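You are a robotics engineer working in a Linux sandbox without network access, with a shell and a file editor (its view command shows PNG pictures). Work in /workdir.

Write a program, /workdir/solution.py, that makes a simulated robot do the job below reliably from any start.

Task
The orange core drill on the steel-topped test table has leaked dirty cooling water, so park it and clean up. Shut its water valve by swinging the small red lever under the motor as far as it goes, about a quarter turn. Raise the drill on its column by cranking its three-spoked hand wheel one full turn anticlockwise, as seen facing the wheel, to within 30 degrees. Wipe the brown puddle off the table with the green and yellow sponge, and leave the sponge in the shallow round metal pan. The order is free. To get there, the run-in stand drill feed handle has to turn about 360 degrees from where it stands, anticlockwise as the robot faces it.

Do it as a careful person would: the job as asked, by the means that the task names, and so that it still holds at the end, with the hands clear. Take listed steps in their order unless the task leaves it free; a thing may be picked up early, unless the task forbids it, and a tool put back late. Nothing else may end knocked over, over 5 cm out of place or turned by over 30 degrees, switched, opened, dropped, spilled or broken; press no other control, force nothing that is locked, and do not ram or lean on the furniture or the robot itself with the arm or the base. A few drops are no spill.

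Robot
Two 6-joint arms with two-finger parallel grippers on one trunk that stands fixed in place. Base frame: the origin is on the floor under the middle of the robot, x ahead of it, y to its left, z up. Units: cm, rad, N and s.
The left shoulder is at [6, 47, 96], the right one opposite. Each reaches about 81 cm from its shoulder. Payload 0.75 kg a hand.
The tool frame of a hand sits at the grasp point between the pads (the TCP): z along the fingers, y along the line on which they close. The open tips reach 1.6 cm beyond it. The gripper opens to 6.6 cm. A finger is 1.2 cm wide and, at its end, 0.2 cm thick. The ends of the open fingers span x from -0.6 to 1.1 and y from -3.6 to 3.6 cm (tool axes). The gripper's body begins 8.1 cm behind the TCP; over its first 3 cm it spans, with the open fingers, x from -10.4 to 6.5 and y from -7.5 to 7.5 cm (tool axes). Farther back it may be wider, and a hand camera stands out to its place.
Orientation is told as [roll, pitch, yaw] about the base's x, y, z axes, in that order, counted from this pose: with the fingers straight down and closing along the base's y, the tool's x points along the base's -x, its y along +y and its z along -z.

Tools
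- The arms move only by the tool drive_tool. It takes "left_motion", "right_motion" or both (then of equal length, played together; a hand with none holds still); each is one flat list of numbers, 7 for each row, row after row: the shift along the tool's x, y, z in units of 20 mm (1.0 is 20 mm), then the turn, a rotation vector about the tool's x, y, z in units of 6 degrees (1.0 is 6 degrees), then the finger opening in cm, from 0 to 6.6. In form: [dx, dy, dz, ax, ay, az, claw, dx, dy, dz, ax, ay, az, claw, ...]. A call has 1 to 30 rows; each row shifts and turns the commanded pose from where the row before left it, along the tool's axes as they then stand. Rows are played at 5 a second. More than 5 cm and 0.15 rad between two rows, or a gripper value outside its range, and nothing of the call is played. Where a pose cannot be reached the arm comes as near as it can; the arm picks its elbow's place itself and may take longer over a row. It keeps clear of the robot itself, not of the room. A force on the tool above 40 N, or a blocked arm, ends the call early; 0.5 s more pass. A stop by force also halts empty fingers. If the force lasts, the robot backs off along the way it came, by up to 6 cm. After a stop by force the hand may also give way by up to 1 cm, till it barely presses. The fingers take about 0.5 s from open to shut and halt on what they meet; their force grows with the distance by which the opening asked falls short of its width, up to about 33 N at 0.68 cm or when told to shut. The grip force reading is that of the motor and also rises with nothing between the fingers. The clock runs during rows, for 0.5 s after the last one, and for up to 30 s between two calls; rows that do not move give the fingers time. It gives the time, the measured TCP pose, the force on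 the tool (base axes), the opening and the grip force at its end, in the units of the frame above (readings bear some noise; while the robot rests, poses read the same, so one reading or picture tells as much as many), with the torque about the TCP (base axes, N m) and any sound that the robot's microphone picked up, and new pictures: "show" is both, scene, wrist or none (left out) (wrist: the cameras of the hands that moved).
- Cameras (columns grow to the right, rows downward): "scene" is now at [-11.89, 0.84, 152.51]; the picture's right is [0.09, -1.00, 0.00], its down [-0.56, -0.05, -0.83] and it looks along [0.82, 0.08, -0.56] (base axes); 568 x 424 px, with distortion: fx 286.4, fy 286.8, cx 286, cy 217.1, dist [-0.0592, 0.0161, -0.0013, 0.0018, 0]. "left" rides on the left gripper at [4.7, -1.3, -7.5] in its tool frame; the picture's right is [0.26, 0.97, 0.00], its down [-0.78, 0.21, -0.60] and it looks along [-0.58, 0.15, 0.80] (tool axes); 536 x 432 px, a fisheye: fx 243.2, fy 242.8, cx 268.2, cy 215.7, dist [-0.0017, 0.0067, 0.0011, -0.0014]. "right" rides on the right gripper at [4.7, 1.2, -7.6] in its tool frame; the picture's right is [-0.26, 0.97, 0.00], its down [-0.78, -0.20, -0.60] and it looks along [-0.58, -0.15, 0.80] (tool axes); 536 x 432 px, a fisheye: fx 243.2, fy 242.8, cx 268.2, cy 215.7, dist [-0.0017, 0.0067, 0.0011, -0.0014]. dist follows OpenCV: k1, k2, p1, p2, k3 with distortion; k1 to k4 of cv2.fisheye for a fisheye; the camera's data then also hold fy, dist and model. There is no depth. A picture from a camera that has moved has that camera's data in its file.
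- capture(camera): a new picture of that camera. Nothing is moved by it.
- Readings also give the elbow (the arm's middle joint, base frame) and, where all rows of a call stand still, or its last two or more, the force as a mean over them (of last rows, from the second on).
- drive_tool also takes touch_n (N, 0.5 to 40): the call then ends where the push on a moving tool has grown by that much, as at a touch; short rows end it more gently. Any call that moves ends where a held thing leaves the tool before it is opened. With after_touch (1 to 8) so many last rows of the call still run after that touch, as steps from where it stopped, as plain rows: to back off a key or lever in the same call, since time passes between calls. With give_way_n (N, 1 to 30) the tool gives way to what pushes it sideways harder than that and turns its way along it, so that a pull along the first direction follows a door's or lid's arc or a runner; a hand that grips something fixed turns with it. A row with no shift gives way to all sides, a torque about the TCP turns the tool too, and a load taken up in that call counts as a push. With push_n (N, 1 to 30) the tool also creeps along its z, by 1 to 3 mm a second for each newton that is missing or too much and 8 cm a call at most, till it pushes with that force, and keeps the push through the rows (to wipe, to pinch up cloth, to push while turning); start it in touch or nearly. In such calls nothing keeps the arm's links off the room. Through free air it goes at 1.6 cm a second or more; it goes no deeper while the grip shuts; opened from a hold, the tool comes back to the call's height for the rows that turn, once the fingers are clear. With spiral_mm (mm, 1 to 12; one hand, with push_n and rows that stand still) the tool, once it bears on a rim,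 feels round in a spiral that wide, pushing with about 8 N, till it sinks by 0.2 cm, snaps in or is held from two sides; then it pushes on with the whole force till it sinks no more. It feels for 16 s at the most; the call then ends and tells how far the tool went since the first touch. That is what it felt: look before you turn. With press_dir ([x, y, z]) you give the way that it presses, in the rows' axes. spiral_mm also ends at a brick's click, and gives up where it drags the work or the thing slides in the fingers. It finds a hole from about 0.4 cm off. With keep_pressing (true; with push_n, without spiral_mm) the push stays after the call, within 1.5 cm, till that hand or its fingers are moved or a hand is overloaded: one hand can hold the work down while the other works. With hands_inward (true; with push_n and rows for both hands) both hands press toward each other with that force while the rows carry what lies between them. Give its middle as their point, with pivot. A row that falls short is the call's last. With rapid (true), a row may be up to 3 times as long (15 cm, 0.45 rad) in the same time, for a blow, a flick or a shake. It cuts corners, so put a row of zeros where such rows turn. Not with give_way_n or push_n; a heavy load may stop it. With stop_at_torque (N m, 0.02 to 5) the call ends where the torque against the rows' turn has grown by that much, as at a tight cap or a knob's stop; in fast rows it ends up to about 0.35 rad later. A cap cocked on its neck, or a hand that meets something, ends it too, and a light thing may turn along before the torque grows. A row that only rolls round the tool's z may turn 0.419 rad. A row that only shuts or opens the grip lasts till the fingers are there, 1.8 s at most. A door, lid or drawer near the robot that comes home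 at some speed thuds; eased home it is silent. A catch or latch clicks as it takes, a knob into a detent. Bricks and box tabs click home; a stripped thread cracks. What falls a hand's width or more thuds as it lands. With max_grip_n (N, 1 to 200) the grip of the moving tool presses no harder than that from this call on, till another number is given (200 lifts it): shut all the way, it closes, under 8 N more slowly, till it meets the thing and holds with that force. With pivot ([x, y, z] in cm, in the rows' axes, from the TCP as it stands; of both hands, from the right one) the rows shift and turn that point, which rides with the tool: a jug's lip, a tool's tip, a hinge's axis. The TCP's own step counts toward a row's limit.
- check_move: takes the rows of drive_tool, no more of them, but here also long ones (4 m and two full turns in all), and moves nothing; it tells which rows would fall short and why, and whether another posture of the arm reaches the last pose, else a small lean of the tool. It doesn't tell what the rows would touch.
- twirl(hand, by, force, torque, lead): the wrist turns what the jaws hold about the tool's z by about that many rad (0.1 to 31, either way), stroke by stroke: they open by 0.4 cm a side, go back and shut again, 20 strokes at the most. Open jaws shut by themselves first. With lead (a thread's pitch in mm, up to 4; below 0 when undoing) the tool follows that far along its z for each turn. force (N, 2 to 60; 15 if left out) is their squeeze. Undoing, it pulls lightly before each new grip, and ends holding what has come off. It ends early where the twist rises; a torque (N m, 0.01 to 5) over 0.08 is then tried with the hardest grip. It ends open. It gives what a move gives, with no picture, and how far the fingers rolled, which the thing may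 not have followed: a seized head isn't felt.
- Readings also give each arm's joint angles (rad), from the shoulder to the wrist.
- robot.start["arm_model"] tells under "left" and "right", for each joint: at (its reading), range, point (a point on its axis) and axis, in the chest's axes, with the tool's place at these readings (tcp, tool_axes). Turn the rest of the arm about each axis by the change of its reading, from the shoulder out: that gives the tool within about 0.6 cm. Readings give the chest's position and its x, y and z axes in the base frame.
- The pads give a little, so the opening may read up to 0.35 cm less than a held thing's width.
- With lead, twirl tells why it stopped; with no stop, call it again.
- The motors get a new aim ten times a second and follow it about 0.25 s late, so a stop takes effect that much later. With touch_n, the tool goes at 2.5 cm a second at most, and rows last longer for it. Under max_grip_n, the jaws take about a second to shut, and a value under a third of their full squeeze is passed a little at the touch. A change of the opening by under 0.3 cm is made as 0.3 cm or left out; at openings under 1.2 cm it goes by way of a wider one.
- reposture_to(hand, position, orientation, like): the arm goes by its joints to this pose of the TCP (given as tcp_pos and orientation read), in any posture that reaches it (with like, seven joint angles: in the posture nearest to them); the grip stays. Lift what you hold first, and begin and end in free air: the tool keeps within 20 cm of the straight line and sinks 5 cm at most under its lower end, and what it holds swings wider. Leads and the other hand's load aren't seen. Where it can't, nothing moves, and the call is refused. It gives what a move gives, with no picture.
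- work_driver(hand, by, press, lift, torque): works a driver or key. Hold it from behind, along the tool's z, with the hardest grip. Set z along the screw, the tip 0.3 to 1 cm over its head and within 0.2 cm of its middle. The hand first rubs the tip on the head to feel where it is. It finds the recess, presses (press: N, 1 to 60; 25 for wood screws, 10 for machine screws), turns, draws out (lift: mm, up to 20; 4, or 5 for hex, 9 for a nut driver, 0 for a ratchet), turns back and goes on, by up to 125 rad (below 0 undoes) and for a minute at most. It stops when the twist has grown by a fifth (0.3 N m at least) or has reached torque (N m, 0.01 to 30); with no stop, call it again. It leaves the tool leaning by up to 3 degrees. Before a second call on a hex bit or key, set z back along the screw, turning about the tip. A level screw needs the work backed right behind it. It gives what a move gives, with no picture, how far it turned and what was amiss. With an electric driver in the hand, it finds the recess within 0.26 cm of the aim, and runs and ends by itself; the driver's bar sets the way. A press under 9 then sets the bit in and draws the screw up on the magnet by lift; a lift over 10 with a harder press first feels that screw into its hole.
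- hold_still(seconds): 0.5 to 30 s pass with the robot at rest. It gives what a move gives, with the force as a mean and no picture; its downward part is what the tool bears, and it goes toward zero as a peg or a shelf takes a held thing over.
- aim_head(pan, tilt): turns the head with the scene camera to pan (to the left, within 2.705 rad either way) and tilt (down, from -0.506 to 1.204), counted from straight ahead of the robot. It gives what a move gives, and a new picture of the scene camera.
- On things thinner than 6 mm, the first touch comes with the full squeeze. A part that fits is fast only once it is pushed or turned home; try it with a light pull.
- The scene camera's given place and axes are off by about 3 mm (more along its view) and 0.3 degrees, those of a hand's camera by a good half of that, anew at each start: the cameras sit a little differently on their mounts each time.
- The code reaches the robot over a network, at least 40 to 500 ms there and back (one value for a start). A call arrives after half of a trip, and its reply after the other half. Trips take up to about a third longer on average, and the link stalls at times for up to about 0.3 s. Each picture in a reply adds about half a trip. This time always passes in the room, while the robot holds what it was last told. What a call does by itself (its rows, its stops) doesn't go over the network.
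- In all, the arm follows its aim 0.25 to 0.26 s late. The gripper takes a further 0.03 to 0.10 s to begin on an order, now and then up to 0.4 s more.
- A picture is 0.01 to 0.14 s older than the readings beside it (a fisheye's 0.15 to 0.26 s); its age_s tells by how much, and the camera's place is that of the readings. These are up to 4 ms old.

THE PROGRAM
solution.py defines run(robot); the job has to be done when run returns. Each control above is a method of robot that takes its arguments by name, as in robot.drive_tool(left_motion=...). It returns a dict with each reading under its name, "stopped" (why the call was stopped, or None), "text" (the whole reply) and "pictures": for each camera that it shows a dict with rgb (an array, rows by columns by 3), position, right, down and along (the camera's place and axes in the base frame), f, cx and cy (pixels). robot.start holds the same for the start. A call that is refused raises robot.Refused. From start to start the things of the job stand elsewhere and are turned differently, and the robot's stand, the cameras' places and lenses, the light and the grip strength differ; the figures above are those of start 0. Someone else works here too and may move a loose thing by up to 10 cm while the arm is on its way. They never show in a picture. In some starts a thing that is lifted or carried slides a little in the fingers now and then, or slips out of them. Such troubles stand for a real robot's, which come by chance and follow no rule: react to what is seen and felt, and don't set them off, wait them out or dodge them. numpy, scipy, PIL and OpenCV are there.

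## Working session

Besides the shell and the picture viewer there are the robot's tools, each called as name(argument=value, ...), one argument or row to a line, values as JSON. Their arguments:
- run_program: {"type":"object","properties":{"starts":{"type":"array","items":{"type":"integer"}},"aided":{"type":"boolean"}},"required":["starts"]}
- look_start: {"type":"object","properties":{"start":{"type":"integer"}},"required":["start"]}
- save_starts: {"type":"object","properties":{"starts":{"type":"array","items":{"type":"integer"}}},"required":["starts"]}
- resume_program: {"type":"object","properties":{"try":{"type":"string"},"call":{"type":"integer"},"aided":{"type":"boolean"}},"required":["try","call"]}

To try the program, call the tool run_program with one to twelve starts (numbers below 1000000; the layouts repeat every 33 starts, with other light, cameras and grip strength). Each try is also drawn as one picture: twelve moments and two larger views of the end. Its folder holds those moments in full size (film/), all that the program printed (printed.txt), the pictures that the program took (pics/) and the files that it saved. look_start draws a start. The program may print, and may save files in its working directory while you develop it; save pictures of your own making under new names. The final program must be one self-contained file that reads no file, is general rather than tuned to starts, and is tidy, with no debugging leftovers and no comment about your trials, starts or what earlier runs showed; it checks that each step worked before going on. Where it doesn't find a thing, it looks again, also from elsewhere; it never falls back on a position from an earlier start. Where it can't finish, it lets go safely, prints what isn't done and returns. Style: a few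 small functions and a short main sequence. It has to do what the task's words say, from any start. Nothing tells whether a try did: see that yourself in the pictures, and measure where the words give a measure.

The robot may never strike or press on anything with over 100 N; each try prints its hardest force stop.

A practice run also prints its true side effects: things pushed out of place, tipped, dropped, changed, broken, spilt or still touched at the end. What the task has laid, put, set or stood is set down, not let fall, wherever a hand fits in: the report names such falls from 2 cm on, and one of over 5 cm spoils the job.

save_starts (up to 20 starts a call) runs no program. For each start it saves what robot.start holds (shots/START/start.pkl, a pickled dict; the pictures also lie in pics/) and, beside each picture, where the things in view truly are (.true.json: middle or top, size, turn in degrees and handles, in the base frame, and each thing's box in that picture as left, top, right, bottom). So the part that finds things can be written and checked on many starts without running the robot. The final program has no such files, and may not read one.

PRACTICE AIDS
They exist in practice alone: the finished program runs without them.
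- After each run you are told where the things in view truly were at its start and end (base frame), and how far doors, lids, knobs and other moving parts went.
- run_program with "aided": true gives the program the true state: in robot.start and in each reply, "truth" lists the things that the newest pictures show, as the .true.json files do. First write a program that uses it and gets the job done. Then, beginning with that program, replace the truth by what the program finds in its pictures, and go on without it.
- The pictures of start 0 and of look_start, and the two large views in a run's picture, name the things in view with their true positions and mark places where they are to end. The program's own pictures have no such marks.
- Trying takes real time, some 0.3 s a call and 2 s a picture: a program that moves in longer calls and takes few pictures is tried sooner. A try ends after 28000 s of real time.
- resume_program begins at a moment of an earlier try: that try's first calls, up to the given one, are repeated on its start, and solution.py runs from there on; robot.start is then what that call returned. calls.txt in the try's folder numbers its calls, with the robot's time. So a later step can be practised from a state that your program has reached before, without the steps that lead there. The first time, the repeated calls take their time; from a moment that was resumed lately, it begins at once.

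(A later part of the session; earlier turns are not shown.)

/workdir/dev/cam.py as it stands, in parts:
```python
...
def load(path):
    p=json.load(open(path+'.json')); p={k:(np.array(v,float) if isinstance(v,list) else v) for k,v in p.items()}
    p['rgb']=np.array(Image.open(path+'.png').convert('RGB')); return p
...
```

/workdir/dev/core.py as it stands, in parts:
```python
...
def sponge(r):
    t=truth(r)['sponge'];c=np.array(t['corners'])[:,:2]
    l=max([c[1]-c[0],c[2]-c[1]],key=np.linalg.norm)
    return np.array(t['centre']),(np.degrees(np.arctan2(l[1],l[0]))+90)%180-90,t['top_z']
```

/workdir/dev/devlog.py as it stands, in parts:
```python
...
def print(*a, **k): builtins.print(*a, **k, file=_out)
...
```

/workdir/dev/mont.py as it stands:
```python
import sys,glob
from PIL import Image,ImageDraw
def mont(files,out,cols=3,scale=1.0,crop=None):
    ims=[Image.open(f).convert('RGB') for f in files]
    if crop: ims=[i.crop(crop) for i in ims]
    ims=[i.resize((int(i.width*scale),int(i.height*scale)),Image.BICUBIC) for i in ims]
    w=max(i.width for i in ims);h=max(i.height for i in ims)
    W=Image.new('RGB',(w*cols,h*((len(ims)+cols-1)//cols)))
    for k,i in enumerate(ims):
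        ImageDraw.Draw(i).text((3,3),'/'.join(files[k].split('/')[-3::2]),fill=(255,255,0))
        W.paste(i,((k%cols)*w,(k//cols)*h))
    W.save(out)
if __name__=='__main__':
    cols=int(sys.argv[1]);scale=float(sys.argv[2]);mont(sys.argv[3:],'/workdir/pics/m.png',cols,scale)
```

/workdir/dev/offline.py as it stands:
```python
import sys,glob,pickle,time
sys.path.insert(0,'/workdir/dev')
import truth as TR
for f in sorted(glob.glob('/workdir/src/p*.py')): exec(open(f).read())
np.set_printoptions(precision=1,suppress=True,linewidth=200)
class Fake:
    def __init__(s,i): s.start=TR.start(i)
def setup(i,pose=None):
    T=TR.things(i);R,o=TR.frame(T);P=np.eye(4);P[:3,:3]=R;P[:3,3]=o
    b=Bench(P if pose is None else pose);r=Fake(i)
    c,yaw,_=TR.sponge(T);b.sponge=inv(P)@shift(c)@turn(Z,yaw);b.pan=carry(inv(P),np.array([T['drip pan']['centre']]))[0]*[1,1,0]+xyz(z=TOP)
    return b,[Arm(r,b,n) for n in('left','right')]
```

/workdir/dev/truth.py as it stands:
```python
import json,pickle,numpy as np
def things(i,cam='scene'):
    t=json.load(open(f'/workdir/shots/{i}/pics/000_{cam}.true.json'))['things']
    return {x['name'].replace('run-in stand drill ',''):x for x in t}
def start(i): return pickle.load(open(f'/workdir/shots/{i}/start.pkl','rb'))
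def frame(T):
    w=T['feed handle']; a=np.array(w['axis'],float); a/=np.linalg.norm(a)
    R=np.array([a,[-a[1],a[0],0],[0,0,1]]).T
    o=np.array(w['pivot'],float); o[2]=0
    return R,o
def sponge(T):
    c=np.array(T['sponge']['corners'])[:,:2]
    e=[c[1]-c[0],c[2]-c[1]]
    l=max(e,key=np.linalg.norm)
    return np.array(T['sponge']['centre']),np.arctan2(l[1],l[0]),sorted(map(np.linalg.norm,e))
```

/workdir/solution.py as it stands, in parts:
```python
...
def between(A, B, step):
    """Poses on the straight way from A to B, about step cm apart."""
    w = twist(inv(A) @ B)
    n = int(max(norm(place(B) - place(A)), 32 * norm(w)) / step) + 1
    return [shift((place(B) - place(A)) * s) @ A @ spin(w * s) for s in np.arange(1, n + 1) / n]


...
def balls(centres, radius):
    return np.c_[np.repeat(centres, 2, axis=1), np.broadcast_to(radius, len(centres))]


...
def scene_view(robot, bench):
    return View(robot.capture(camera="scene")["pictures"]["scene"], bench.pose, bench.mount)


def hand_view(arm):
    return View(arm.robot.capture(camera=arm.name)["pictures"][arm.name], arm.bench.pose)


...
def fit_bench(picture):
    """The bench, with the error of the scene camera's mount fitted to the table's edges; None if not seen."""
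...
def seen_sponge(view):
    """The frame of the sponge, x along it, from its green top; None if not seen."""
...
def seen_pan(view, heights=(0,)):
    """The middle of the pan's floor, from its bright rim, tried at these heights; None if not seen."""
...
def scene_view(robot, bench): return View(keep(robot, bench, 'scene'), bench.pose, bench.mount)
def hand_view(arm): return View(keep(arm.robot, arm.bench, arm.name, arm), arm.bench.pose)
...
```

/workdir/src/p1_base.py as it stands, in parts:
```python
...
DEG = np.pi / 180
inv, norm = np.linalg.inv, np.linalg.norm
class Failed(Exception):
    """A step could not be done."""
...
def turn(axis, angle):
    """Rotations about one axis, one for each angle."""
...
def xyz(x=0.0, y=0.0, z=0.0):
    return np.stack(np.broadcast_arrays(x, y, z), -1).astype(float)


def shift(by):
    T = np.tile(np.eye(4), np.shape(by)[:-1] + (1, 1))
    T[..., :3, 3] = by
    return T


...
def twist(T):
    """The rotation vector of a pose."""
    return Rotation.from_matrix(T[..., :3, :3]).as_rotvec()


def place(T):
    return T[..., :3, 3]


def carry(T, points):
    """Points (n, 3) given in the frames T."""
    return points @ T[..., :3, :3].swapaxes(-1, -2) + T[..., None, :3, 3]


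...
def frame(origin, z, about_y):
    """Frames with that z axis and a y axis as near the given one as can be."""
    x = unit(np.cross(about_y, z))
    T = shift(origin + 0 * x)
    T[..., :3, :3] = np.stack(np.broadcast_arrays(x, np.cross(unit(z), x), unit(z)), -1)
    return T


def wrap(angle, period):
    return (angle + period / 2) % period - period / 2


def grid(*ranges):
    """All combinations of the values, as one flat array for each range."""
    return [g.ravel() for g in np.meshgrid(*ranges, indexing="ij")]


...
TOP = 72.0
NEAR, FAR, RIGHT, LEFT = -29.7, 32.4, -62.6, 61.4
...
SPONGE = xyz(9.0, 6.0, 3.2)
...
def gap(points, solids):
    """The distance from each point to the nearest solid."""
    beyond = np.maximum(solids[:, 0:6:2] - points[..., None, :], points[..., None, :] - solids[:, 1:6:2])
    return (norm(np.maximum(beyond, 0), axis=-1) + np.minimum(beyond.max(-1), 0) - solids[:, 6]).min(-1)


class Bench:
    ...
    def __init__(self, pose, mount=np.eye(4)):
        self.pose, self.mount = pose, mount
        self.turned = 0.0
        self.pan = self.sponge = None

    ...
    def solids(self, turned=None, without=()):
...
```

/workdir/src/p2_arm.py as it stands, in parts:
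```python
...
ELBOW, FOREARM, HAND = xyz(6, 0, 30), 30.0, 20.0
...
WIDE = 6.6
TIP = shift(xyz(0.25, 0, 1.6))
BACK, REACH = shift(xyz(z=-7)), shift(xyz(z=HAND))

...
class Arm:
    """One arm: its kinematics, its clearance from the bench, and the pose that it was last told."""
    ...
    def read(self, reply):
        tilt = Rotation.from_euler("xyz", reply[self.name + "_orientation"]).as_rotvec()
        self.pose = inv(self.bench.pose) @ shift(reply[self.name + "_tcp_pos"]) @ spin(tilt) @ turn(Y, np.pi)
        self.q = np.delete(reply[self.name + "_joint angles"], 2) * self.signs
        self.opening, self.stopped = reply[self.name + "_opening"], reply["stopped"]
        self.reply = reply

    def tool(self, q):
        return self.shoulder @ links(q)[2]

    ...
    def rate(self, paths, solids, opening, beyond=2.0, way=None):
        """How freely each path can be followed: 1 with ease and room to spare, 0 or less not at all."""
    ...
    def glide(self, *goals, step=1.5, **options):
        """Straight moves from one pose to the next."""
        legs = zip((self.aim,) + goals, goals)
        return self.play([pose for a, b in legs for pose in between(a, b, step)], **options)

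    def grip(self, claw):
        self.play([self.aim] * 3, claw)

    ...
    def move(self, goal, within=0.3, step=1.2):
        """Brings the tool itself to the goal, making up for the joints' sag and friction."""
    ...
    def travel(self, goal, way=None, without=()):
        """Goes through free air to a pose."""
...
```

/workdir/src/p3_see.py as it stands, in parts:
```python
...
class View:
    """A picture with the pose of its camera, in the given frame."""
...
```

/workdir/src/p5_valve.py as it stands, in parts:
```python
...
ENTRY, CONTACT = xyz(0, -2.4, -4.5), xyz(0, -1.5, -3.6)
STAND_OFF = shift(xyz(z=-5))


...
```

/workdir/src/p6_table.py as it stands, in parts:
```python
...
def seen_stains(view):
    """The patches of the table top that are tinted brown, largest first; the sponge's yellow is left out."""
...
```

```bash
cd /workdir; cat runs/022_start17/log.txt runs/022_start3/log.txt | grep -v "view " | cut -c1-200;  python3 dev/mont.py 4 0.6 $(ls runs/022_start17/pics/*left.png | sed -n 3,10p) $(ls runs/022_start3/pics/*left.png | sed -n 2,9p)
```

```text
   sponge 8.85 x 6.71 scale 0.98 [-9.6 54.  75.2] yaw 76
   pan [-22.9  52.8  72. ] match 0.41 rival 0.25
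press 59.99999999999999 35.0 0.7604359715582527 phi -87.72127319681945
  5.2 l travel             n15 [-12.8  57.2  82.5] lag [ 0.2 -0.3  0.1] F [-15   3   3] op 6.6 [ -7  40  83 -37  34  63] sp [-10.1  54.   73.6] 76 
  6.3 l move               n1 [-12.3  56.8  82. ] lag [-0.2 -0.2 -0.3] F [-2  2  5] op 6.6 [ -8  41  83 -39  32  65] sp [-10.1  54.   73.6] 76 
  7.4 l move               n1 [-12.5  56.9  81.5] lag [-0.3 -0.2 -0.2] F [-5  2  3] op 6.6 [ -8  41  83 -38  32  65] sp [-10.1  54.   73.6] 76 
   sponge 8.93 x 6.46 scale 0.99 [-10.6  54.   75.2] yaw 74
err [-1.1  0.1  0.1]
  9.5 l grip               n3 [-12.5  56.9  81.4] lag [-0.2 -0.1 -0.2] F [2 1 4] op 5.0 [ -8  41  83 -38  32  65] sp [-10.1  54.   73.6] 76 
 11.2 l move               n4 [-11.1  54.6  77.6] lag [ 0.2 -0.3  0.2] F [-16   3   7] op 5.0 [-10  48  77 -40  30  65] sp [-10.1  54.   73.6] 76 
 14.3 l                    n8 [-10.2  54.3  74.9] lag [-1.   0.2 -2.7] F [-18   4  24] op 5.0 [-10  53  76 -46  27  71] sp [-9.8 54.  73.4] 76 
 17.1 l grip               n3 [-9.9 54.3 75.4] lag [-1.3  0.2 -3.2] F [-2  0  4] op 3.6 [-10  52  75 -46  27  71] sp [-9.5 53.9 73.5] 77 STOP 1 : the held thing left the tool; the commanded pose is no
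   grip 2.6
 20.0 l grip               n3 [-9.8 54.4 75.7] lag [-0.1 -0.  -0.3] F [1 0 2] op 2.0 [-10  52  75 -45  27  71] sp [-9.5 53.9 73.6] 77 STOP 3 : the held thing left the tool; the commanded pose is now t
   grip 3.6
 22.5 l grip               n3 [-9.7 54.4 75.8] lag [-0.1  0.  -0.1] F [ 8 -1  0] op 0.0 [-10  52  75 -46  27  71] sp [-9.7 53.7 73.6] 78 
   grip 24.5
 25.5 l move               n4 [-11.2  54.6  78.7] lag [ 0.3 -0.1  1.6] F [-3 -1  2] op 0.0 [-10  47  78 -38  31  63] sp [-10.4  53.8  73.6] 81 STOP 4 : the held thing left the tool; the commanded pose
   grip 24.5
 28.2 l                    n6 [-15.5  46.9  77.3] lag [ 0.3 -0.3  1.4] F [ 19  -5 -10] op 0.0 [-20  45  83 -34  24  52] sp [-10.4  53.8  73.6] 81 
 30.9 l move               n3 [-15.   46.5  76.8] lag [-0.3 -0.2 -0.7] F [-8  5  7] op 0.0 [-20  47  83 -39  21  57] sp [-10.4  53.8  73.6] 81 
 32.0 l move               n1 [-15.2  46.4  75.9] lag [-0.3 -0.  -0.8] F [-3  3  6] op 0.0 [-20  47  83 -41  21  59] sp [-10.4  53.8  73.6] 81 
 35.2 l grip               n3 [-15.2  46.4  75.8] lag [-0.3  0.  -0.8] F [ 2 -1  1] op 5.0 [-20  48  83 -41  21  59] sp [-10.2  54.1  73.6] 81 
 37.5 l move               n7 [-15.3  46.5  80.8] lag [ 0.3 -0.3  1.7] F [ 7 -3 -9] op 5.0 [-20  41  84 -33  25  50] sp [-10.2  54.1  73.6] 81 
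   sponge 9.39 x 6.93 scale 0.93 [-6.6 55.5 75.2] yaw -88
   pan [-22.5  52.8  72. ] match 0.43 rival 0.21
press 50.0 25.0 0.49717120260719494 phi -73.22163354938215
  4.8 l travel             n16 [-9.4 57.7 83.2] lag [ 0.4 -0.4  0. ] F [-19   3   4] op 6.6 [-10  45  67 -16  47  36] sp [-6.5 55.8 73.6] -87 
  5.7 l move               n1 [-8.9 57.5 82.3] lag [ 0.3 -0.4 -0. ] F [-16   3   4] op 6.6 [-10  47  67 -16  45  37] sp [-6.5 55.8 73.6] -87 
   sponge 8.84 x 6.59 scale 0.99 [-7.  56.  75.2] yaw -90
err [-0.5  0.6  0.2]
  7.4 l grip               n3 [-8.8 57.4 82.4] lag [ 0.1 -0.3 -0.1] F [-9  2  4] op 4.0 [-10  47  67 -16  45  38] sp [-6.5 55.8 73.6] -87 
  9.1 l move               n5 [-7.5 56.3 77.5] lag [ 0.4 -0.2  0.2] F [-20   4   5] op 4.0 [-11  55  61 -16  43  37] sp [-6.5 55.8 73.6] -87 
 10.7 l                    n4 [-7.3 56.3 76. ] lag [-0.2  0.1 -0.7] F [-15   2  11] op 4.0 [-10  57  60 -17  42  38] sp [-6.5 55.8 73.6] -88 
 13.0 l                    n7 [-7.5 56.3 75.6] lag [-0.6 -0.  -0.4] F [21 -4  5] op 4.0 [-13  55  64  -7  36  15] sp [-6.5 55.9 73.5] -83 
     want [-7.1 55.5 73.6] -72.70938580441394 tip [-7.1 56.1 74. ]
 15.3 l                    n7 [-7.9 56.3 75.7] lag [-0.7 -0.2 -0.5] F [14 -2  4] op 4.0 [-15  54  67   6  34 -11] sp [-6.7 56.2 73.5] -68 
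     want [-7.6 55.5 73.6] -57.70938580441394 tip [-7.4 56.3 74.1]
 17.5 l                    n7 [-8.5 56.4 75.9] lag [-0.6 -0.4 -0.7] F [-8  5  7] op 4.0 [-18  54  66  18  38 -37] sp [-7.2 56.6 73.6] -50 
     want [-8.1 55.5 73.6] -42.709385804413934 tip [-8.1 56.5 74.3]
 19.8 l                    n7 [-8.9 56.3 76.3] lag [-0.6 -0.4 -1.1] F [-8  4 10] op 4.0 [-20  55  64  25  44 -57] sp [-7.7 56.8 73.6] -35 
     want [-8.6 55.5 73.6] -27.709385804413934 tip [-8.5 56.5 74.7]
 22.1 l move               n7 [-9.6 56.1 80.2] lag [ 0.6 -0.5  2.7] F [ 3 -1 -8] op 4.0 [-20  50  64  22  49 -54] sp [-8.5 56.9 73.6] -27 
 23.1 l move               n2 [-8.6 56.2 81.7] lag [ 0.6 -0.1  2.8] F [-2  0 -8] op 4.0 [-20  50  62  23  50 -53] sp [-8.5 56.9 73.6] -27 
```

View /workdir/pics/m.png

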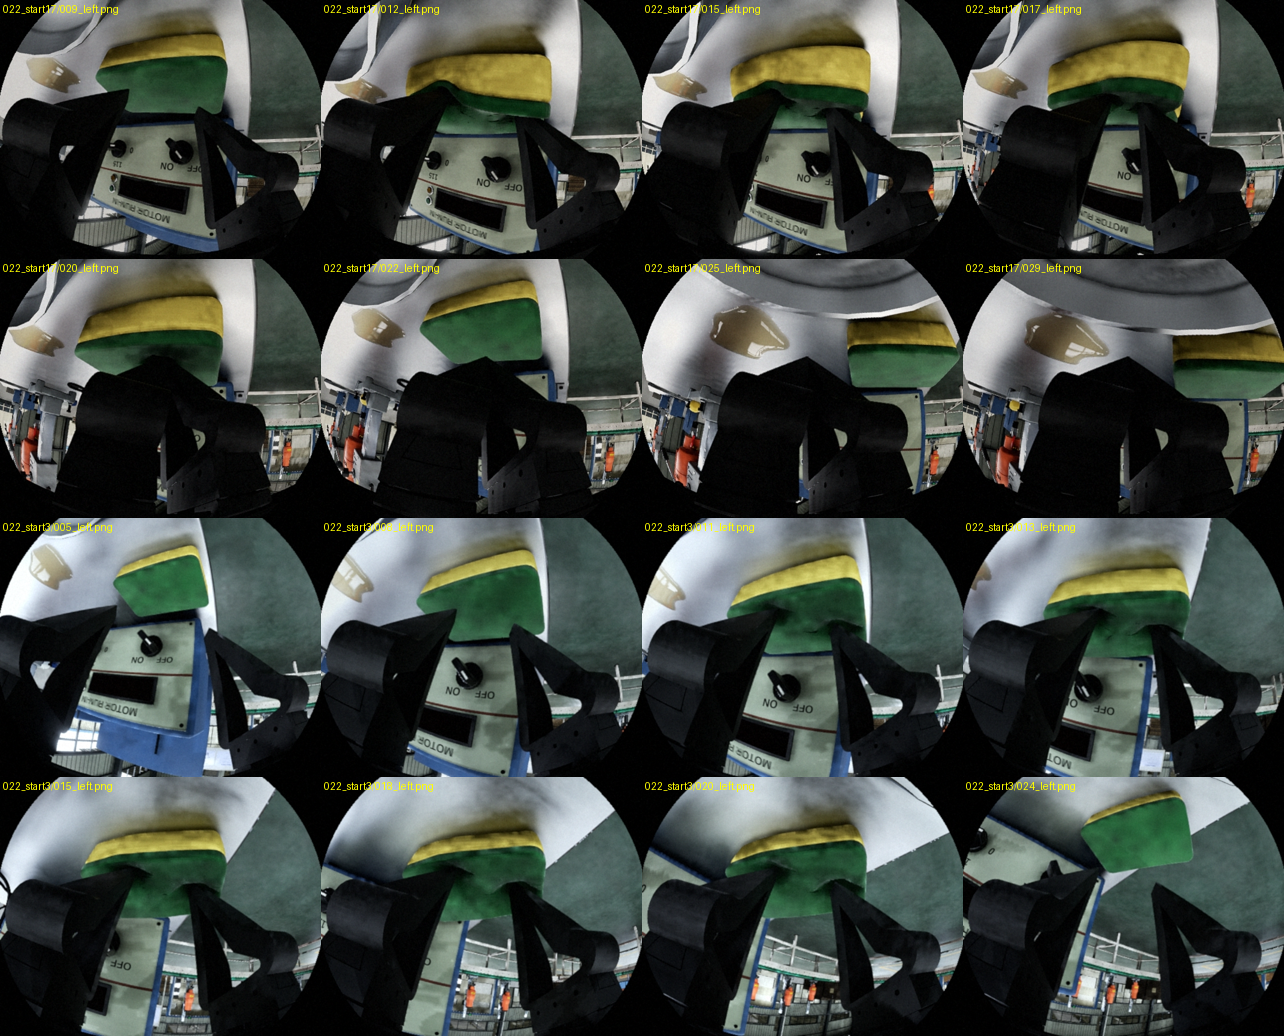

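```bash
cd /workdir; cat > src/p7_sponge.py <<'EOF'
# ---------------------------------------------------------------- planning the work with the sponge

PINCH, SPREAD, CARRY = 3.6, 4.0, 4.6
ALL_ROUND = np.arange(0, 360, 10) * DEG
OUTLINE = xyz(*grid(np.linspace(-4.5, 4.5, 5), [-3, -1, 1, 3]), 1.2)


def lifted(poses, height):
    return shift(xyz(z=height)) @ poses


def hooking(tilt, side):
    """The tool's way onto the sponge, in its frame. The jaws barely span it, so one finger shoves it under the other."""
    tips = xyz(-0.3, side * np.array([3.9, 3.9, 2.2, 1.6, 1.6]), [2.8, 0.3, 0.3, 0.3, -0.85])
    leans = side * np.array([20, 20, 20, 0, 0]) * DEG
    poses = shift(tips) @ turn(X, -leans) @ turn(Y, np.pi - tilt) @ shift(-xyz(0.5, side * WIDE / 2, 1.6))
    return np.r_[[poses[0] @ STAND_OFF], poses]


def holding(tilt):
    """The pose of a tool that holds the sponge, in the sponge's frame."""
    return shift(xyz(y=1.7)) @ hooking(tilt, 1)[-1]


def pressing(yaw, tilt):
    """The poses of a tool whose fingertips rest on the sponge's top, in the sponge's frame."""
    return turn(Z, yaw) @ shift(xyz(0.5, 0, SPONGE[Z] / 2)) @ turn(Y, np.pi - tilt) @ inv(TIP)


def sponge_room(bench, paths):
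    """The least room round the sponge on each path of frames."""
    return gap(carry(paths, OUTLINE), bench.solids(without=["sponge"])).min((-1, -2))


def lanes(puddle, yaw):
    """Frames of a sponge that goes sideways over the near part of the puddle and back over the far part."""
    seen = carry(turn(Z, -yaw), puddle)
    (near, right, _), (far, left, _) = seen.min(0) + xyz(3.0, -0.5), seen.max(0) - xyz(3.0, 0.8)
    return turn(Z, yaw) @ shift(xyz([near, near, far, far], [right, left, left, right], TOP + SPONGE[Z] / 2))


def plan_wipe(arm, tilt):
    """The worth and the frames of the best way to wipe."""
    options = np.array([lanes(arm.bench.puddle, yaw) for yaw in ALL_ROUND])
    worth = arm.rate(options @ holding(tilt), arm.bench.solids(without=["sponge"]), PINCH, beyond=-2)
    worth += 0.1 * np.minimum(sponge_room(arm.bench, options), 0)
    return worth.max(), options[worth.argmax()]


def plan_lay(arm, tilt):
    """The worth and the frame of the best way to lay the sponge in the pan, turning the joints little."""
    options = shift(arm.bench.pan + xyz(z=SPONGE[Z] / 2 + 0.3)) @ turn(Z, ALL_ROUND)
    paths = np.stack([lifted(options, CARRY), options], 1) @ holding(tilt)
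    worth = arm.rate(paths, arm.bench.solids(without=["sponge"]), WIDE, beyond=-3)
    best = np.argmax(np.minimum(worth, 0.7) - 0.1 * norm(twist(inv(arm.pose) @ paths[:, 0]), axis=1))
    return worth[best], options[best]


def plan_holds(arm, sponges):
    """For each frame of the sponge: the worth, the end, the tilt and the first finger of the best way to take it."""
    bench, plans = arm.bench, []
    onward = shift((bench.puddle.mean(0) - place(sponges))[:, None] * xyz(1, 1) * xyz(*[[0, 0, 0.2, 0.4]] * 3))
    free = (sponge_room(bench, lifted(onward @ sponges[:, None], [2, CARRY, CARRY, CARRY])) + 0.5) / 2
    for tilt in np.arange(15, 36, 5) * DEG:
        later = min(plan_wipe(arm, tilt)[0], plan_lay(arm, tilt)[0])
        for end, side in zip(*grid([0, np.pi], [-1, 1])):
            shoved = sponges[:, None] @ turn(Z, end) @ shift(xyz(y=[0, -1.7 * side]))
            pick = arm.rate(shoved[:, :1] @ hooking(tilt, side), bench.solids(without=["sponge"]), WIDE, beyond=-2)
            pick = np.min([pick, free, (sponge_room(bench, shoved) + 1.2) / 2], 0)
            plans.append(np.broadcast_arrays(np.minimum(pick, 3 * later) * 0.8 + 0.2 * np.minimum(pick, later), end, tilt, side))
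    plans = np.array(plans)
    return plans[plans[:, 0].argmax(0), :, np.arange(len(sponges))]


def plan_nudge(arm):
    """The frames in which the sponge is slid and turned to where it is easier to take, and the tool's pose on it."""
    bench = arm.bench
    x, y, yaw = grid([-2.5, -1.2, 0, 1.2], np.arange(-9, 4, 3), np.arange(-75, 76, 15) * DEG)
    shifts = shift(xyz(x, y)[:, None] * np.array([0, 0.4, 0.7, 0.9, 1])[:, None])
    paths = shifts @ bench.sponge @ turn(Z, yaw[:, None] * np.array([0, 0.1, 0.4, 0.7, 1]))
    clear = sponge_room(bench, paths) > min(0.3, sponge_room(bench, bench.sponge[None]) - 0.1)
    clear &= place(paths)[:, -1, Y] < max(LEFT - 4, place(bench.sponge)[Y] + 0.1)
    paths, effort = paths[clear], norm([2 * x, y, 4 * yaw], axis=0)[clear]
    worth = np.clip(plan_holds(arm, paths[:, -1])[:, 0], 0, 0.65)
    worth -= 0.012 * effort + 0.03 * (worth < 0.2) * norm(place(paths[:, -1]) - bench.puddle.mean(0), axis=1)
    presses = pressing(*grid(ALL_ROUND, [25 * DEG, 35 * DEG, 45 * DEG]))
    for k in np.argsort(-worth)[:40]:
        poses = np.concatenate([paths[k, :1] @ presses[:, None] @ STAND_OFF, paths[k] @ presses[:, None]], 1)
        ease = arm.rate(poses, bench.solids(without=["sponge"]), SPREAD, beyond=-1)
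        if ease.max() > 0.1:
            print('   nudge', np.array([x[clear][k], y[clear][k], yaw[clear][k] / DEG]), 'worth %.2f press %.2f' % (worth[k], ease.max()))
            return paths[k], presses[ease.argmax()]
    raise Failed("the sponge is out of reach")
EOF
sed -i 's/self.pan = self.sponge = None/self.pan = self.sponge = self.puddle = None/' src/p1_base.py
cat > dev/t15.py <<'EOF'
exec(open('/workdir/dev/offline.py').read())
np.set_printoptions(precision=2)
B=pickle.load(open('/workdir/dev/benches.pkl','rb'))
for i in map(int,sys.argv[1:]):
    b,arms=setup(i);arm=min(arms,key=lambda a:norm(place(a.shoulder)[:2]-[-15,50]))
    v=View(TR.start(i)['pictures']['scene'],*B[i]);b.puddle=seen_stains(v)[0]
    t=time.time()
    for n in range(4):
        d=place(b.sponge)-place(arm.shoulder)
        w,end,tilt,side=plan_holds(arm,b.sponge[None])[0]
        print(i,'D %.0f phi %.0f'%(norm(d[:2]),wrap(twist(b.sponge)[2]-np.arctan2(d[1],d[0]),np.pi)/DEG),place(b.sponge)[:2].round(0),'tilt %.0f s %d w %.2f'%(tilt/DEG,side,w),end=' ')
        if w>0.3:
            ww,fr=plan_wipe(arm,tilt);print('wipe %.2f yaw %.0f room %.1f lay %.2f'%(ww,twist(fr[0])[2]/DEG,sponge_room(b,fr),plan_lay(arm,tilt)[0]),'%.0fs'%(time.time()-t));break
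        try: b.sponge=plan_nudge(arm)[0][-1]
        except Failed as e: print(e);break
EOF
nproc; (seq 0 32 | xargs -n 9 -P 4 sh -c 'python3 dev/t15.py "$@" > /tmp/o_$1.txt 2>&1' _); cat /tmp/o_0.txt /tmp/o_9.txt /tmp/o_18.txt /tmp/o_27.txt | cut -c1-170
```

```text
2
0 D 63 phi 31 [-9. 50.] tilt 30 s 1 w 0.37 wipe 0.53 yaw -30 room 0.6 lay 0.74 1s
1 D 63 phi 54 [-8. 52.] tilt 25 s 1 w -0.30    nudge [ -1.2   0.  -45. ] worth 0.59 press 0.56
1 D 62 phi 9 [-10.  52.] tilt 30 s 1 w 0.64 wipe 0.53 yaw -30 room 0.5 lay 0.74 4s
2 D 69 phi -88 [-4. 53.] tilt 25 s -1 w -0.72    nudge [-2.5  3.  75. ] worth 0.29 press 0.10
2 D 65 phi -15 [-7. 56.] tilt 35 s -1 w 0.39 wipe 0.33 yaw -30 room 0.6 lay 0.64 2s
3 D 64 phi -73 [-7. 56.] tilt 15 s -1 w -0.72    nudge [-1.2  0.  75. ] worth 0.55 press 0.46
3 D 63 phi 2 [-8. 56.] tilt 30 s 1 w 0.62 wipe 0.54 yaw -30 room 0.6 lay 0.74 4s
4 D 69 phi -84 [-5. 45.] tilt 15 s -1 w -0.72    nudge [-2.5  3.  60. ] worth 0.15 press 0.18
4 D 66 phi -25 [-7. 48.] tilt 35 s -1 w 0.23    nudge [-2.5  3.  30. ] worth 0.55 press 0.58
4 D 62 phi 3 [-10.  51.] tilt 30 s 1 w 0.63 wipe 0.53 yaw -30 room 0.4 lay 0.74 6s
5 D 62 phi 52 [-9. 53.] tilt 35 s 1 w 0.17    nudge [  0.   0. -45.] worth 0.60 press 0.60
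5 D 62 phi 7 [-9. 53.] tilt 30 s 1 w 0.64 wipe 0.53 yaw -30 room 0.5 lay 0.74 3s
6 D 61 phi 10 [-11.  52.] tilt 20 s 1 w 0.49 wipe 0.69 yaw 140 room 0.6 lay 0.78 0s
7 D 66 phi -60 [-5. 55.] tilt 15 s -1 w -0.72    nudge [-1.2  0.  45. ] worth 0.35 press 0.50
7 D 65 phi -15 [-6. 55.] tilt 30 s -1 w 0.40 wipe 0.37 yaw -50 room -0.3 lay 0.75 1s
8 D 63 phi -70 [-10.  49.] tilt 15 s -1 w -0.72    nudge [-1.2  0.  60. ] worth 0.57 press 0.48
8 D 62 phi -9 [-11.  49.] tilt 30 s -1 w 0.63 wipe 0.53 yaw -30 room 2.0 lay 0.71 2s
9 D 69 phi -69 [-4. 54.] tilt 25 s -1 w -0.72    nudge [-2.5  3.  45. ] worth 0.13 press 0.12
9 D 66 phi -26 [-6. 57.] tilt 35 s -1 w 0.21    nudge [0. 0. 0.] worth 0.21 press 0.57
9 D 66 phi -26 [-6. 57.] tilt 35 s -1 w 0.21    nudge [0. 0. 0.] worth 0.21 press 0.57
9 D 66 phi -26 [-6. 57.] tilt 35 s -1 w 0.21    nudge [0. 0. 0.] worth 0.21 press 0.57
10 D 64 phi -26 [-9. 55.] tilt 30 s -1 w 0.36 wipe 0.29 yaw -40 room 2.8 lay 0.75 1s
11 D 63 phi 13 [-7. 58.] tilt 30 s 1 w 0.55 wipe 0.54 yaw -30 room 1.6 lay 0.73 1s
12 D 59 phi 3 [-8. 52.] tilt 25 s -1 w 0.68 wipe 0.60 yaw -60 room 1.6 lay 0.78 1s
13 D 59 phi -40 [-8. 53.] tilt 20 s -1 w 0.54 wipe 0.69 yaw -30 room 0.6 lay 0.84 1s
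14 D 64 phi -33 [-7. 54.] tilt 30 s -1 w 0.18    nudge [-1.2  0.  30. ] worth 0.57 press 0.57
14 D 63 phi -2 [-8. 54.] tilt 30 s -1 w 0.61 wipe 0.53 yaw -30 room 0.6 lay 0.74 4s
15 D 66 phi 88 [-5. 55.] tilt 15 s -1 w -0.72    nudge [-2.5  0.  75. ] worth 0.41 press 0.31
15 D 64 phi -16 [-7. 55.] tilt 30 s -1 w 0.49 wipe 0.55 yaw -30 room 0.8 lay 0.74 3s
16 D 64 phi 50 [-7. 54.] tilt 30 s 1 w -0.31    nudge [ -2.5   3.  -45. ] worth 0.57 press 0.48
16 D 61 phi 3 [-10.  57.] tilt 25 s 1 w 0.66 wipe 0.49 yaw -30 room 0.8 lay 0.87 4s
17 D 62 phi -87 [-10.  54.] tilt 15 s -1 w -0.72    nudge [ -1.2   3.  -75. ] worth 0.57 press 0.60
17 D 60 phi 15 [-11.  57.] tilt 25 s 1 w 0.67 wipe 0.46 yaw -30 room 0.6 lay 0.87 3s
18 D 61 phi -74 [-9. 56.] tilt 15 s -1 w -0.72    nudge [ 0.  0. 60.] worth 0.60 press 0.67
18 D 61 phi -14 [-9. 56.] tilt 25 s -1 w 0.66 wipe 0.64 yaw -30 room 0.5 lay 0.87 4s
19 D 63 phi 78 [-7. 54.] tilt 15 s -1 w -0.72    nudge [ -1.2   0.  -75. ] worth 0.58 press 0.45
19 D 62 phi 3 [-9. 54.] tilt 25 s 1 w 0.66 wipe 0.64 yaw -30 room 2.0 lay 0.82 5s
20 D 70 phi 15 [-6. 52.] tilt 35 s 1 w -0.31    nudge [ -2.5   3.  -15. ] worth 0.26 press 0.24
20 D 67 phi -2 [-9. 55.] tilt 35 s 1 w 0.33 wipe 0.24 yaw -30 room 0.5 lay 0.64 3s
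21 D 66 phi -63 [-5. 56.] tilt 15 s -1 w -0.72    nudge [-2.5  0.  60. ] worth 0.48 press 0.41
21 D 64 phi -3 [-7. 56.] tilt 30 s -1 w 0.56 wipe 0.52 yaw -30 room 0.6 lay 0.73 3s
22 D 66 phi -68 [-5. 53.] tilt 15 s -1 w -0.72    nudge [-2.5  3.  60. ] worth 0.50 press 0.46
22 D 63 phi -10 [-8. 56.] tilt 30 s -1 w 0.58 wipe 0.53 yaw -30 room 0.5 lay 0.74 3s
23 D 61 phi -66 [-10.  51.] tilt 20 s -1 w -0.30    nudge [ 0.  0. 60.] worth 0.60 press 0.65
23 D 61 phi -6 [-10.  51.] tilt 25 s -1 w 0.68 wipe 0.63 yaw -30 room 0.5 lay 0.87 3s
24 D 66 phi 74 [-5. 53.] tilt 15 s -1 w -0.72    nudge [ -2.5   3.  -75. ] worth 0.53 press 0.35
24 D 63 phi -3 [-8. 56.] tilt 30 s 1 w 0.62 wipe 0.57 yaw -30 room 0.8 lay 0.73 2s
25 D 65 phi -84 [-7. 50.] tilt 15 s -1 w -0.72    nudge [-2.5  0.  75. ] worth 0.52 press 0.39
25 D 63 phi -8 [-10.  50.] tilt 30 s -1 w 0.61 wipe 0.57 yaw -30 room 1.5 lay 0.72 2s
26 D 64 phi 34 [-6. 56.] tilt 30 s 1 w 0.24    nudge [ -2.5   0.  -30. ] worth 0.54 press 0.56
26 D 62 phi 4 [-9. 56.] tilt 30 s 1 w 0.61 wipe 0.52 yaw -30 room 0.5 lay 0.74 2s
27 D 61 phi -39 [-10.  57.] tilt 25 s -1 w 0.37 wipe 0.45 yaw -30 room 0.6 lay 0.87 1s
28 D 34 phi 69 [-9. 56.] tilt 35 s -1 w -0.31    nudge [-1.2 -9.  45. ] worth 0.53 press 0.85
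28 D 32 phi -51 [-10.  47.] tilt 30 s 1 w 0.68 wipe 0.83 yaw 70 room 0.3 lay 0.37 6s
29 D 62 phi -7 [-9. 51.] tilt 30 s -1 w 0.62 wipe 0.51 yaw -50 room 1.3 lay 0.75 0s
30 D 70 phi 24 [-7. 50.] tilt 35 s 1 w -0.43    nudge [ -2.5   3.  -15. ] worth 0.25 press 0.24
30 D 67 phi 7 [-9. 53.] tilt 35 s 1 w 0.32 wipe 0.26 yaw -30 room 1.9 lay 0.65 3s
31 D 62 phi 9 [-9. 56.] tilt 30 s 1 w 0.63 wipe 0.54 yaw -30 room 1.4 lay 0.73 1s
32 D 60 phi -77 [-7. 52.] tilt 30 s -1 w -0.34    nudge [-1.2 -3.  60. ] worth 0.58 press 0.70
32 D 60 phi -14 [-8. 49.] tilt 25 s -1 w 0.70 wipe 0.59 yaw -60 room 1.5 lay 0.78 5s
```

```bash
cd /workdir; cat > src/p8_clean.py <<'EOF'
# ---------------------------------------------------------------- cleaning up

def lookouts(arm):
    """Takes the arm home, then to places over the table, and gives the pictures that can be had from each."""
    for spot in (None, xyz(-14, 50, TOP), xyz(-20, 38, TOP), xyz(-10, 58, TOP)):
        if spot is None:
            arm.go_home()
        else:
            poses = shift(spot) @ pressing(*grid(ALL_ROUND, [0, 15 * DEG, 30 * DEG])) @ shift(xyz(z=-20))
            arm.travel(poses[arm.rate(poses[:, None], arm.bench.solids(), WIDE).argmax()])
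        yield scene_view(arm.robot, arm.bench)
        yield hand_view(arm)


def survey(arm):
    """Finds where the sponge and the pan are now."""
    sponge = pan = None
    for view in lookouts(arm):
        sponge = seen_sponge(view) if sponge is None else sponge
        pan = seen_pan(view) if pan is None else pan
        if sponge is not None and pan is not None:
            arm.bench.sponge, arm.bench.pan = sponge, pan
            return
    raise Failed(f"the {'sponge' if sponge is None else 'pan'} was not found")


def is_dirty(arm):
    """Whether brown water is seen where the puddle is or was."""
    stains = seen_stains(scene_view(arm.robot, arm.bench))
    if arm.bench.puddle is None:
        if not stains:
            raise Failed("the puddle was not found")
        arm.bench.puddle = stains[0]
    print('   stains', [(len(s), s.mean(0)[:2].round()) for s in stains])
    return sum((gap(stain, balls(arm.bench.puddle[::25], 0)) < 1.5).sum() for stain in stains) > 50


def approach(arm, sponge, looks):
    """Comes to the sponge through these poses in its frame, and gives that frame as the arm's camera tells it."""
    arm.travel(lifted(sponge @ looks[0], 1))
    for look in looks:
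        arm.move(sponge @ look, 0.4)
        seen = seen_sponge(hand_view(arm))
        if seen is None or norm(place(seen - sponge)) > 4.5:
            raise Failed("the sponge is no longer where it was")
        yaw = wrap(twist(inv(sponge) @ seen)[Z], np.pi)
        print('   step', place(seen - sponge), yaw / DEG)
        if abs(yaw) > 15 * DEG:
            raise Failed("the sponge is no longer as it was")
        sponge = shift(place(seen - sponge)) @ sponge @ turn(Z, yaw)
    return sponge


def nudge(arm):
    """Slides and turns the sponge under the fingertips."""
    frames, press = plan_nudge(arm)
    felt = approach(arm, frames[0], [press @ STAND_OFF])
    path = shift(place(felt - frames[0])) @ frames @ press
    arm.grip(SPREAD)
    arm.move(lifted(path[0], 0.5), 0.4)
    arm.glide(*lifted(path, -1.7), step=0.8)
    arm.move(lifted(arm.pose, 4), 1.0)


def check_hold(arm):
    print('   grip', arm.reply[arm.name + "_grip_force"], arm.opening)
    if arm.reply[arm.name + "_grip_force"] < 4.5:
        raise Failed("the sponge is not held")


def take(arm, end, tilt, side):
    """Grips the sponge. Gives the shift from where things are to where the arm reckons them."""
    sponge, hook = arm.bench.sponge @ turn(Z, end), hooking(tilt, side)
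    felt = approach(arm, sponge, hook[:2])
    arm.move(felt @ hook[2], 0.3)
    lag = shift(place(arm.aim - arm.pose))
    arm.glide(*lag @ felt @ hook[3:5], step=0.8)
    arm.move(felt @ hook[5], 0.3)
    hand_view(arm)
    arm.grip(PINCH)
    check_hold(arm)
    return shift(place(felt - sponge))


def ferry(arm, goal):
    """Carries the held sponge to over the goal, just high enough to pass the pan's rim."""
    above = lifted(goal, CARRY)
    start = lifted(arm.pose, place(above - arm.pose)[Z])
    for pose in [start] + between(start, above, 7):
        arm.move(pose, 0.7)
        check_hold(arm)


def wipe(arm, path):
    ferry(arm, path[0])
    arm.move(path[0], 0.5)
    arm.glide(*lifted(np.r_[path, path], -1.3), step=1.2)
    check_hold(arm)


def over_pan(arm, tilt, error):
    """Carries the sponge over the pan, wherever that is seen now, and gives the tool's pose for laying it in."""
    bench = arm.bench
    for _ in range(3):
        goal = error @ plan_lay(arm, tilt)[1] @ holding(tilt)
        ferry(arm, goal)
        pan = seen_pan(hand_view(arm), place(error)[Z] + np.array([-1, -0.5, 0, 0.5, 1]))
        pan = seen_pan(scene_view(arm.robot, bench)) if pan is None else pan - place(error)
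        if pan is None:
            break
        moved = (pan - bench.pan) * xyz(1, 1)
        print('   moved', moved)
        bench.pan = bench.pan + moved
        if norm(moved) < 3:
            return shift(moved) @ goal
    raise Failed("the pan was not found")


def use_sponge(arm, dirty, end, tilt, side):
    """Takes the sponge, wipes until the table is clean and lays the sponge in the pan, or else back on the table."""
    error = take(arm, end, tilt, side)
    path = error @ plan_wipe(arm, tilt)[1] @ holding(tilt)
    try:
        for _ in range(3):
            if dirty:
                wipe(arm, path)
            goal = over_pan(arm, tilt, error)
            dirty = is_dirty(arm)
            if not dirty:
                break
    except Failed:
        ferry(arm, path[0])
        arm.move(path[0])
        raise
    arm.move(lifted(goal, CARRY), 0.4)
    arm.move(lifted(goal, -0.2), 0.3)


def let_go(arm):
    if arm.claw < WIDE:
        arm.grip(WIDE)
        arm.move(arm.pose @ STAND_OFF, 0.8)


def clean_up(arm):
    bench, trouble = arm.bench, "the table is not clean, or the sponge not in the pan"
    for attempt in range(9):
        survey(arm)
        dirty = is_dirty(arm) or gap(bench.puddle, balls(place(bench.sponge)[None], 4)).min() < 0
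        if not dirty and norm((place(bench.sponge) - bench.pan)[:2]) < 3:
            return
        worth, *hold = plan_holds(arm, bench.sponge[None])[0]
        print('   hold', worth, np.array(hold) / [DEG, DEG, 1])
        try:
            if worth < max(0.35 - 0.08 * attempt, 0.05):
                nudge(arm)
            else:
                use_sponge(arm, dirty, *hold)
        except Failed as failure:
            print('   FAILED', failure)
            trouble = failure
        let_go(arm)
    raise Failed(trouble)
EOF
python3 - <<'EOF'
s=open('/workdir/src/p2_arm.py').read()
s+='''
    def go_home(self):
        if np.abs(self.q - self.home).max() > 5 * DEG:
            self.travel(self.tool(self.home), 1)
'''
s=s.replace('''BACK, REACH = shift(xyz(z=-7)), shift(xyz(z=HAND))''','''BACK, STAND_OFF, REACH = shift(xyz(z=[-7, -5, HAND]))''')
open('/workdir/src/p2_arm.py','w').write(s)
s=open('/workdir/src/p5_valve.py').read()
s=s.replace('STAND_OFF = shift(xyz(z=-5))\n','')
open('/workdir/src/p5_valve.py','w').write(s)
EOF
cat > dev/e13.py <<'EOF'
def run(robot):
    bench=fit_bench(robot.start['pictures']['scene'])
    arms=[Arm(robot,bench,n) for n in('left','right')]
    arm=min(arms,key=lambda a:norm(place(a.shoulder)[:2]-[-15,50]))
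    clean_up(arm)
EOF
tail -12 src/p2_arm.py; python3 dev/mk.py e13.py; python3 -c "import ast;ast.parse(open('solution.py').read())"
```

```text
            poses = self.tool(np.vstack([np.linspace(a, b, 300) for a, b in zip(vias, vias[1:])]))
            steps = inv(poses[:-1]) @ poses[1:]
            rows = np.cumsum(np.maximum(norm(place(steps), axis=1) / 3.5, norm(twist(steps), axis=1) / 0.13))
            chosen = np.searchsorted(rows, np.linspace(0, rows[-1], int(rows[-1]) + 2)[1:])
            if self.glide(*poses[chosen + 1], step=4.5) and np.abs(self.q - target).max() < 15 * DEG:
                return
            self.aim = self.pose
        raise Failed(f"the {self.name} arm did not get where it was sent")

    def go_home(self):
        if np.abs(self.q - self.home).max() > 5 * DEG:
            self.travel(self.tool(self.home), 1)
```

run_program(
  starts=[12,2],
  aided=true,
)

```text
start 12: the program crashed; ended at 35 s after 28 calls; force stops 0; side effects: sponge tipped; sponge was laid on the spill, not wiped over it; picture: runs/023_start12/film.png
truly, at the start (base frame, cm): run-in stand drill water valve middle [68.3, -32.5, 92.1], turned to 80.0 degrees (shut 0.0, open 80.0); run-in stand drill feed handle middle [61.2, -24.2, 108.5], turned to 0.1 degrees (shut 0.0, open 360.0); sponge middle [61.5, 28.3, 73.6]; drip pan middle [46.5, 28.0, 73.5], turned -90.0 degrees; run-in stand drill carriage middle [70.0, -31.3, 110.5], slid to -0.0 (shut 0.0, open 26.0)
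truly, at the end (base frame, cm): run-in stand drill water valve middle [68.3, -32.5, 92.1], turned to 80.0 degrees (shut 0.0, open 80.0); run-in stand drill feed handle middle [61.2, -24.2, 108.5], turned to 0.1 degrees (shut 0.0, open 360.0); sponge middle [61.8, 29.1, 75.3]; drip pan middle [46.5, 28.0, 73.5], turned -90.0 degrees; run-in stand power switch middle [68.8, 27.9, 77.8], turned to 0.0 degrees (shut 0.0, open 90.0); run-in stand volts dial middle [68.8, 16.2, 77.8], turned to 0.0 degrees (shut 0.0, open 180.0); run-in stand drill plug middle [74.8, 4.0, 86.0], turned -90.0 degrees; run-in stand drill carriage middle [70.0, -31.3, 110.5], slid to -0.0 (shut 0.0, open 26.0)
truly, parts that move: run-in stand drill water valve turns from 0 (shut) to 80 (open) degrees: 80 at the start, 80 to 80 on the way, 80 at the end; run-in stand drill feed handle turns from 0 (shut) to 360 (open) degrees: 0.1 at the start, 0.1 to 0.1 on the way, 0.1 at the end; run-in stand drill carriage slides from 0 (shut) to 260 (open) mm: -0 at the start, -0 to -0 on the way, -0 at the end; run-in stand power switch turns from 0 (shut) to 90 (open) degrees: 0 at the start, 0 to 0 on the way, 0 at the end; run-in stand volts dial turns from 0 (shut) to 180 (open) degrees: 0 at the start, 0 to 0 on the way, 0 at the end; run-in stand drill carriage lock turns from 0 (shut) to 180 (open) degrees: 0 at the start, 0 to 0 on the way, 0 at the end
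Traceback (most recent call last):
  File "solution.py", line 1017, in run
    clean_up(arm)
    ~~~~~~~~^^^^^
  File "solution.py", line 953, in clean_up
    survey(arm)
    ~~~~~~^^^^^
  File "solution.py", line 829, in survey
    raise Failed(f"the {'sponge' if sponge is None else 'pan'} was not found")
<run_path>.Failed: the sponge was not found

start 2: the program ran to its end; ended at 120 s after 75 calls; force stops 0; side effects: none; picture: runs/023_start2/film.png
truly, at the start (base frame, cm): run-in stand drill water valve middle [73.3, -37.5, 92.1], turned to 80.0 degrees (shut 0.0, open 80.0); run-in stand drill feed handle middle [66.2, -29.2, 108.5], turned to 0.1 degrees (shut 0.0, open 360.0); sponge middle [70.6, 23.8, 73.6]; drip pan middle [51.5, 23.0, 73.5], turned -90.0 degrees
truly, at the end (base frame, cm): run-in stand drill water valve middle [73.3, -37.5, 92.1], turned to 80.0 degrees (shut 0.0, open 80.0); run-in stand drill feed handle middle [66.2, -29.2, 108.5], turned to 0.1 degrees (shut 0.0, open 360.0); sponge middle [51.0, 22.3, 73.9]; drip pan middle [51.4, 23.0, 73.5], turned -90.0 degrees
truly, parts that move: run-in stand drill water valve turns from 0 (shut) to 80 (open) degrees: 80 at the start, 80 to 80 on the way, 80 at the end; run-in stand drill feed handle turns from 0 (shut) to 360 (open) degrees: 0.1 at the start, 0.1 to 0.1 on the way, 0.1 at the end; run-in stand power switch turns from 0 (shut) to 90 (open) degrees: 0 at the start, 0 to 0 on the way, 0 at the end; run-in stand volts dial turns from 0 (shut) to 180 (open) degrees: 0 at the start, 0 to 0 on the way, 0 at the end; run-in stand drill carriage lock turns from 0 (shut) to 180 (open) degrees: 0 at the start, 0 to 0 on the way, 0 at the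 end
```

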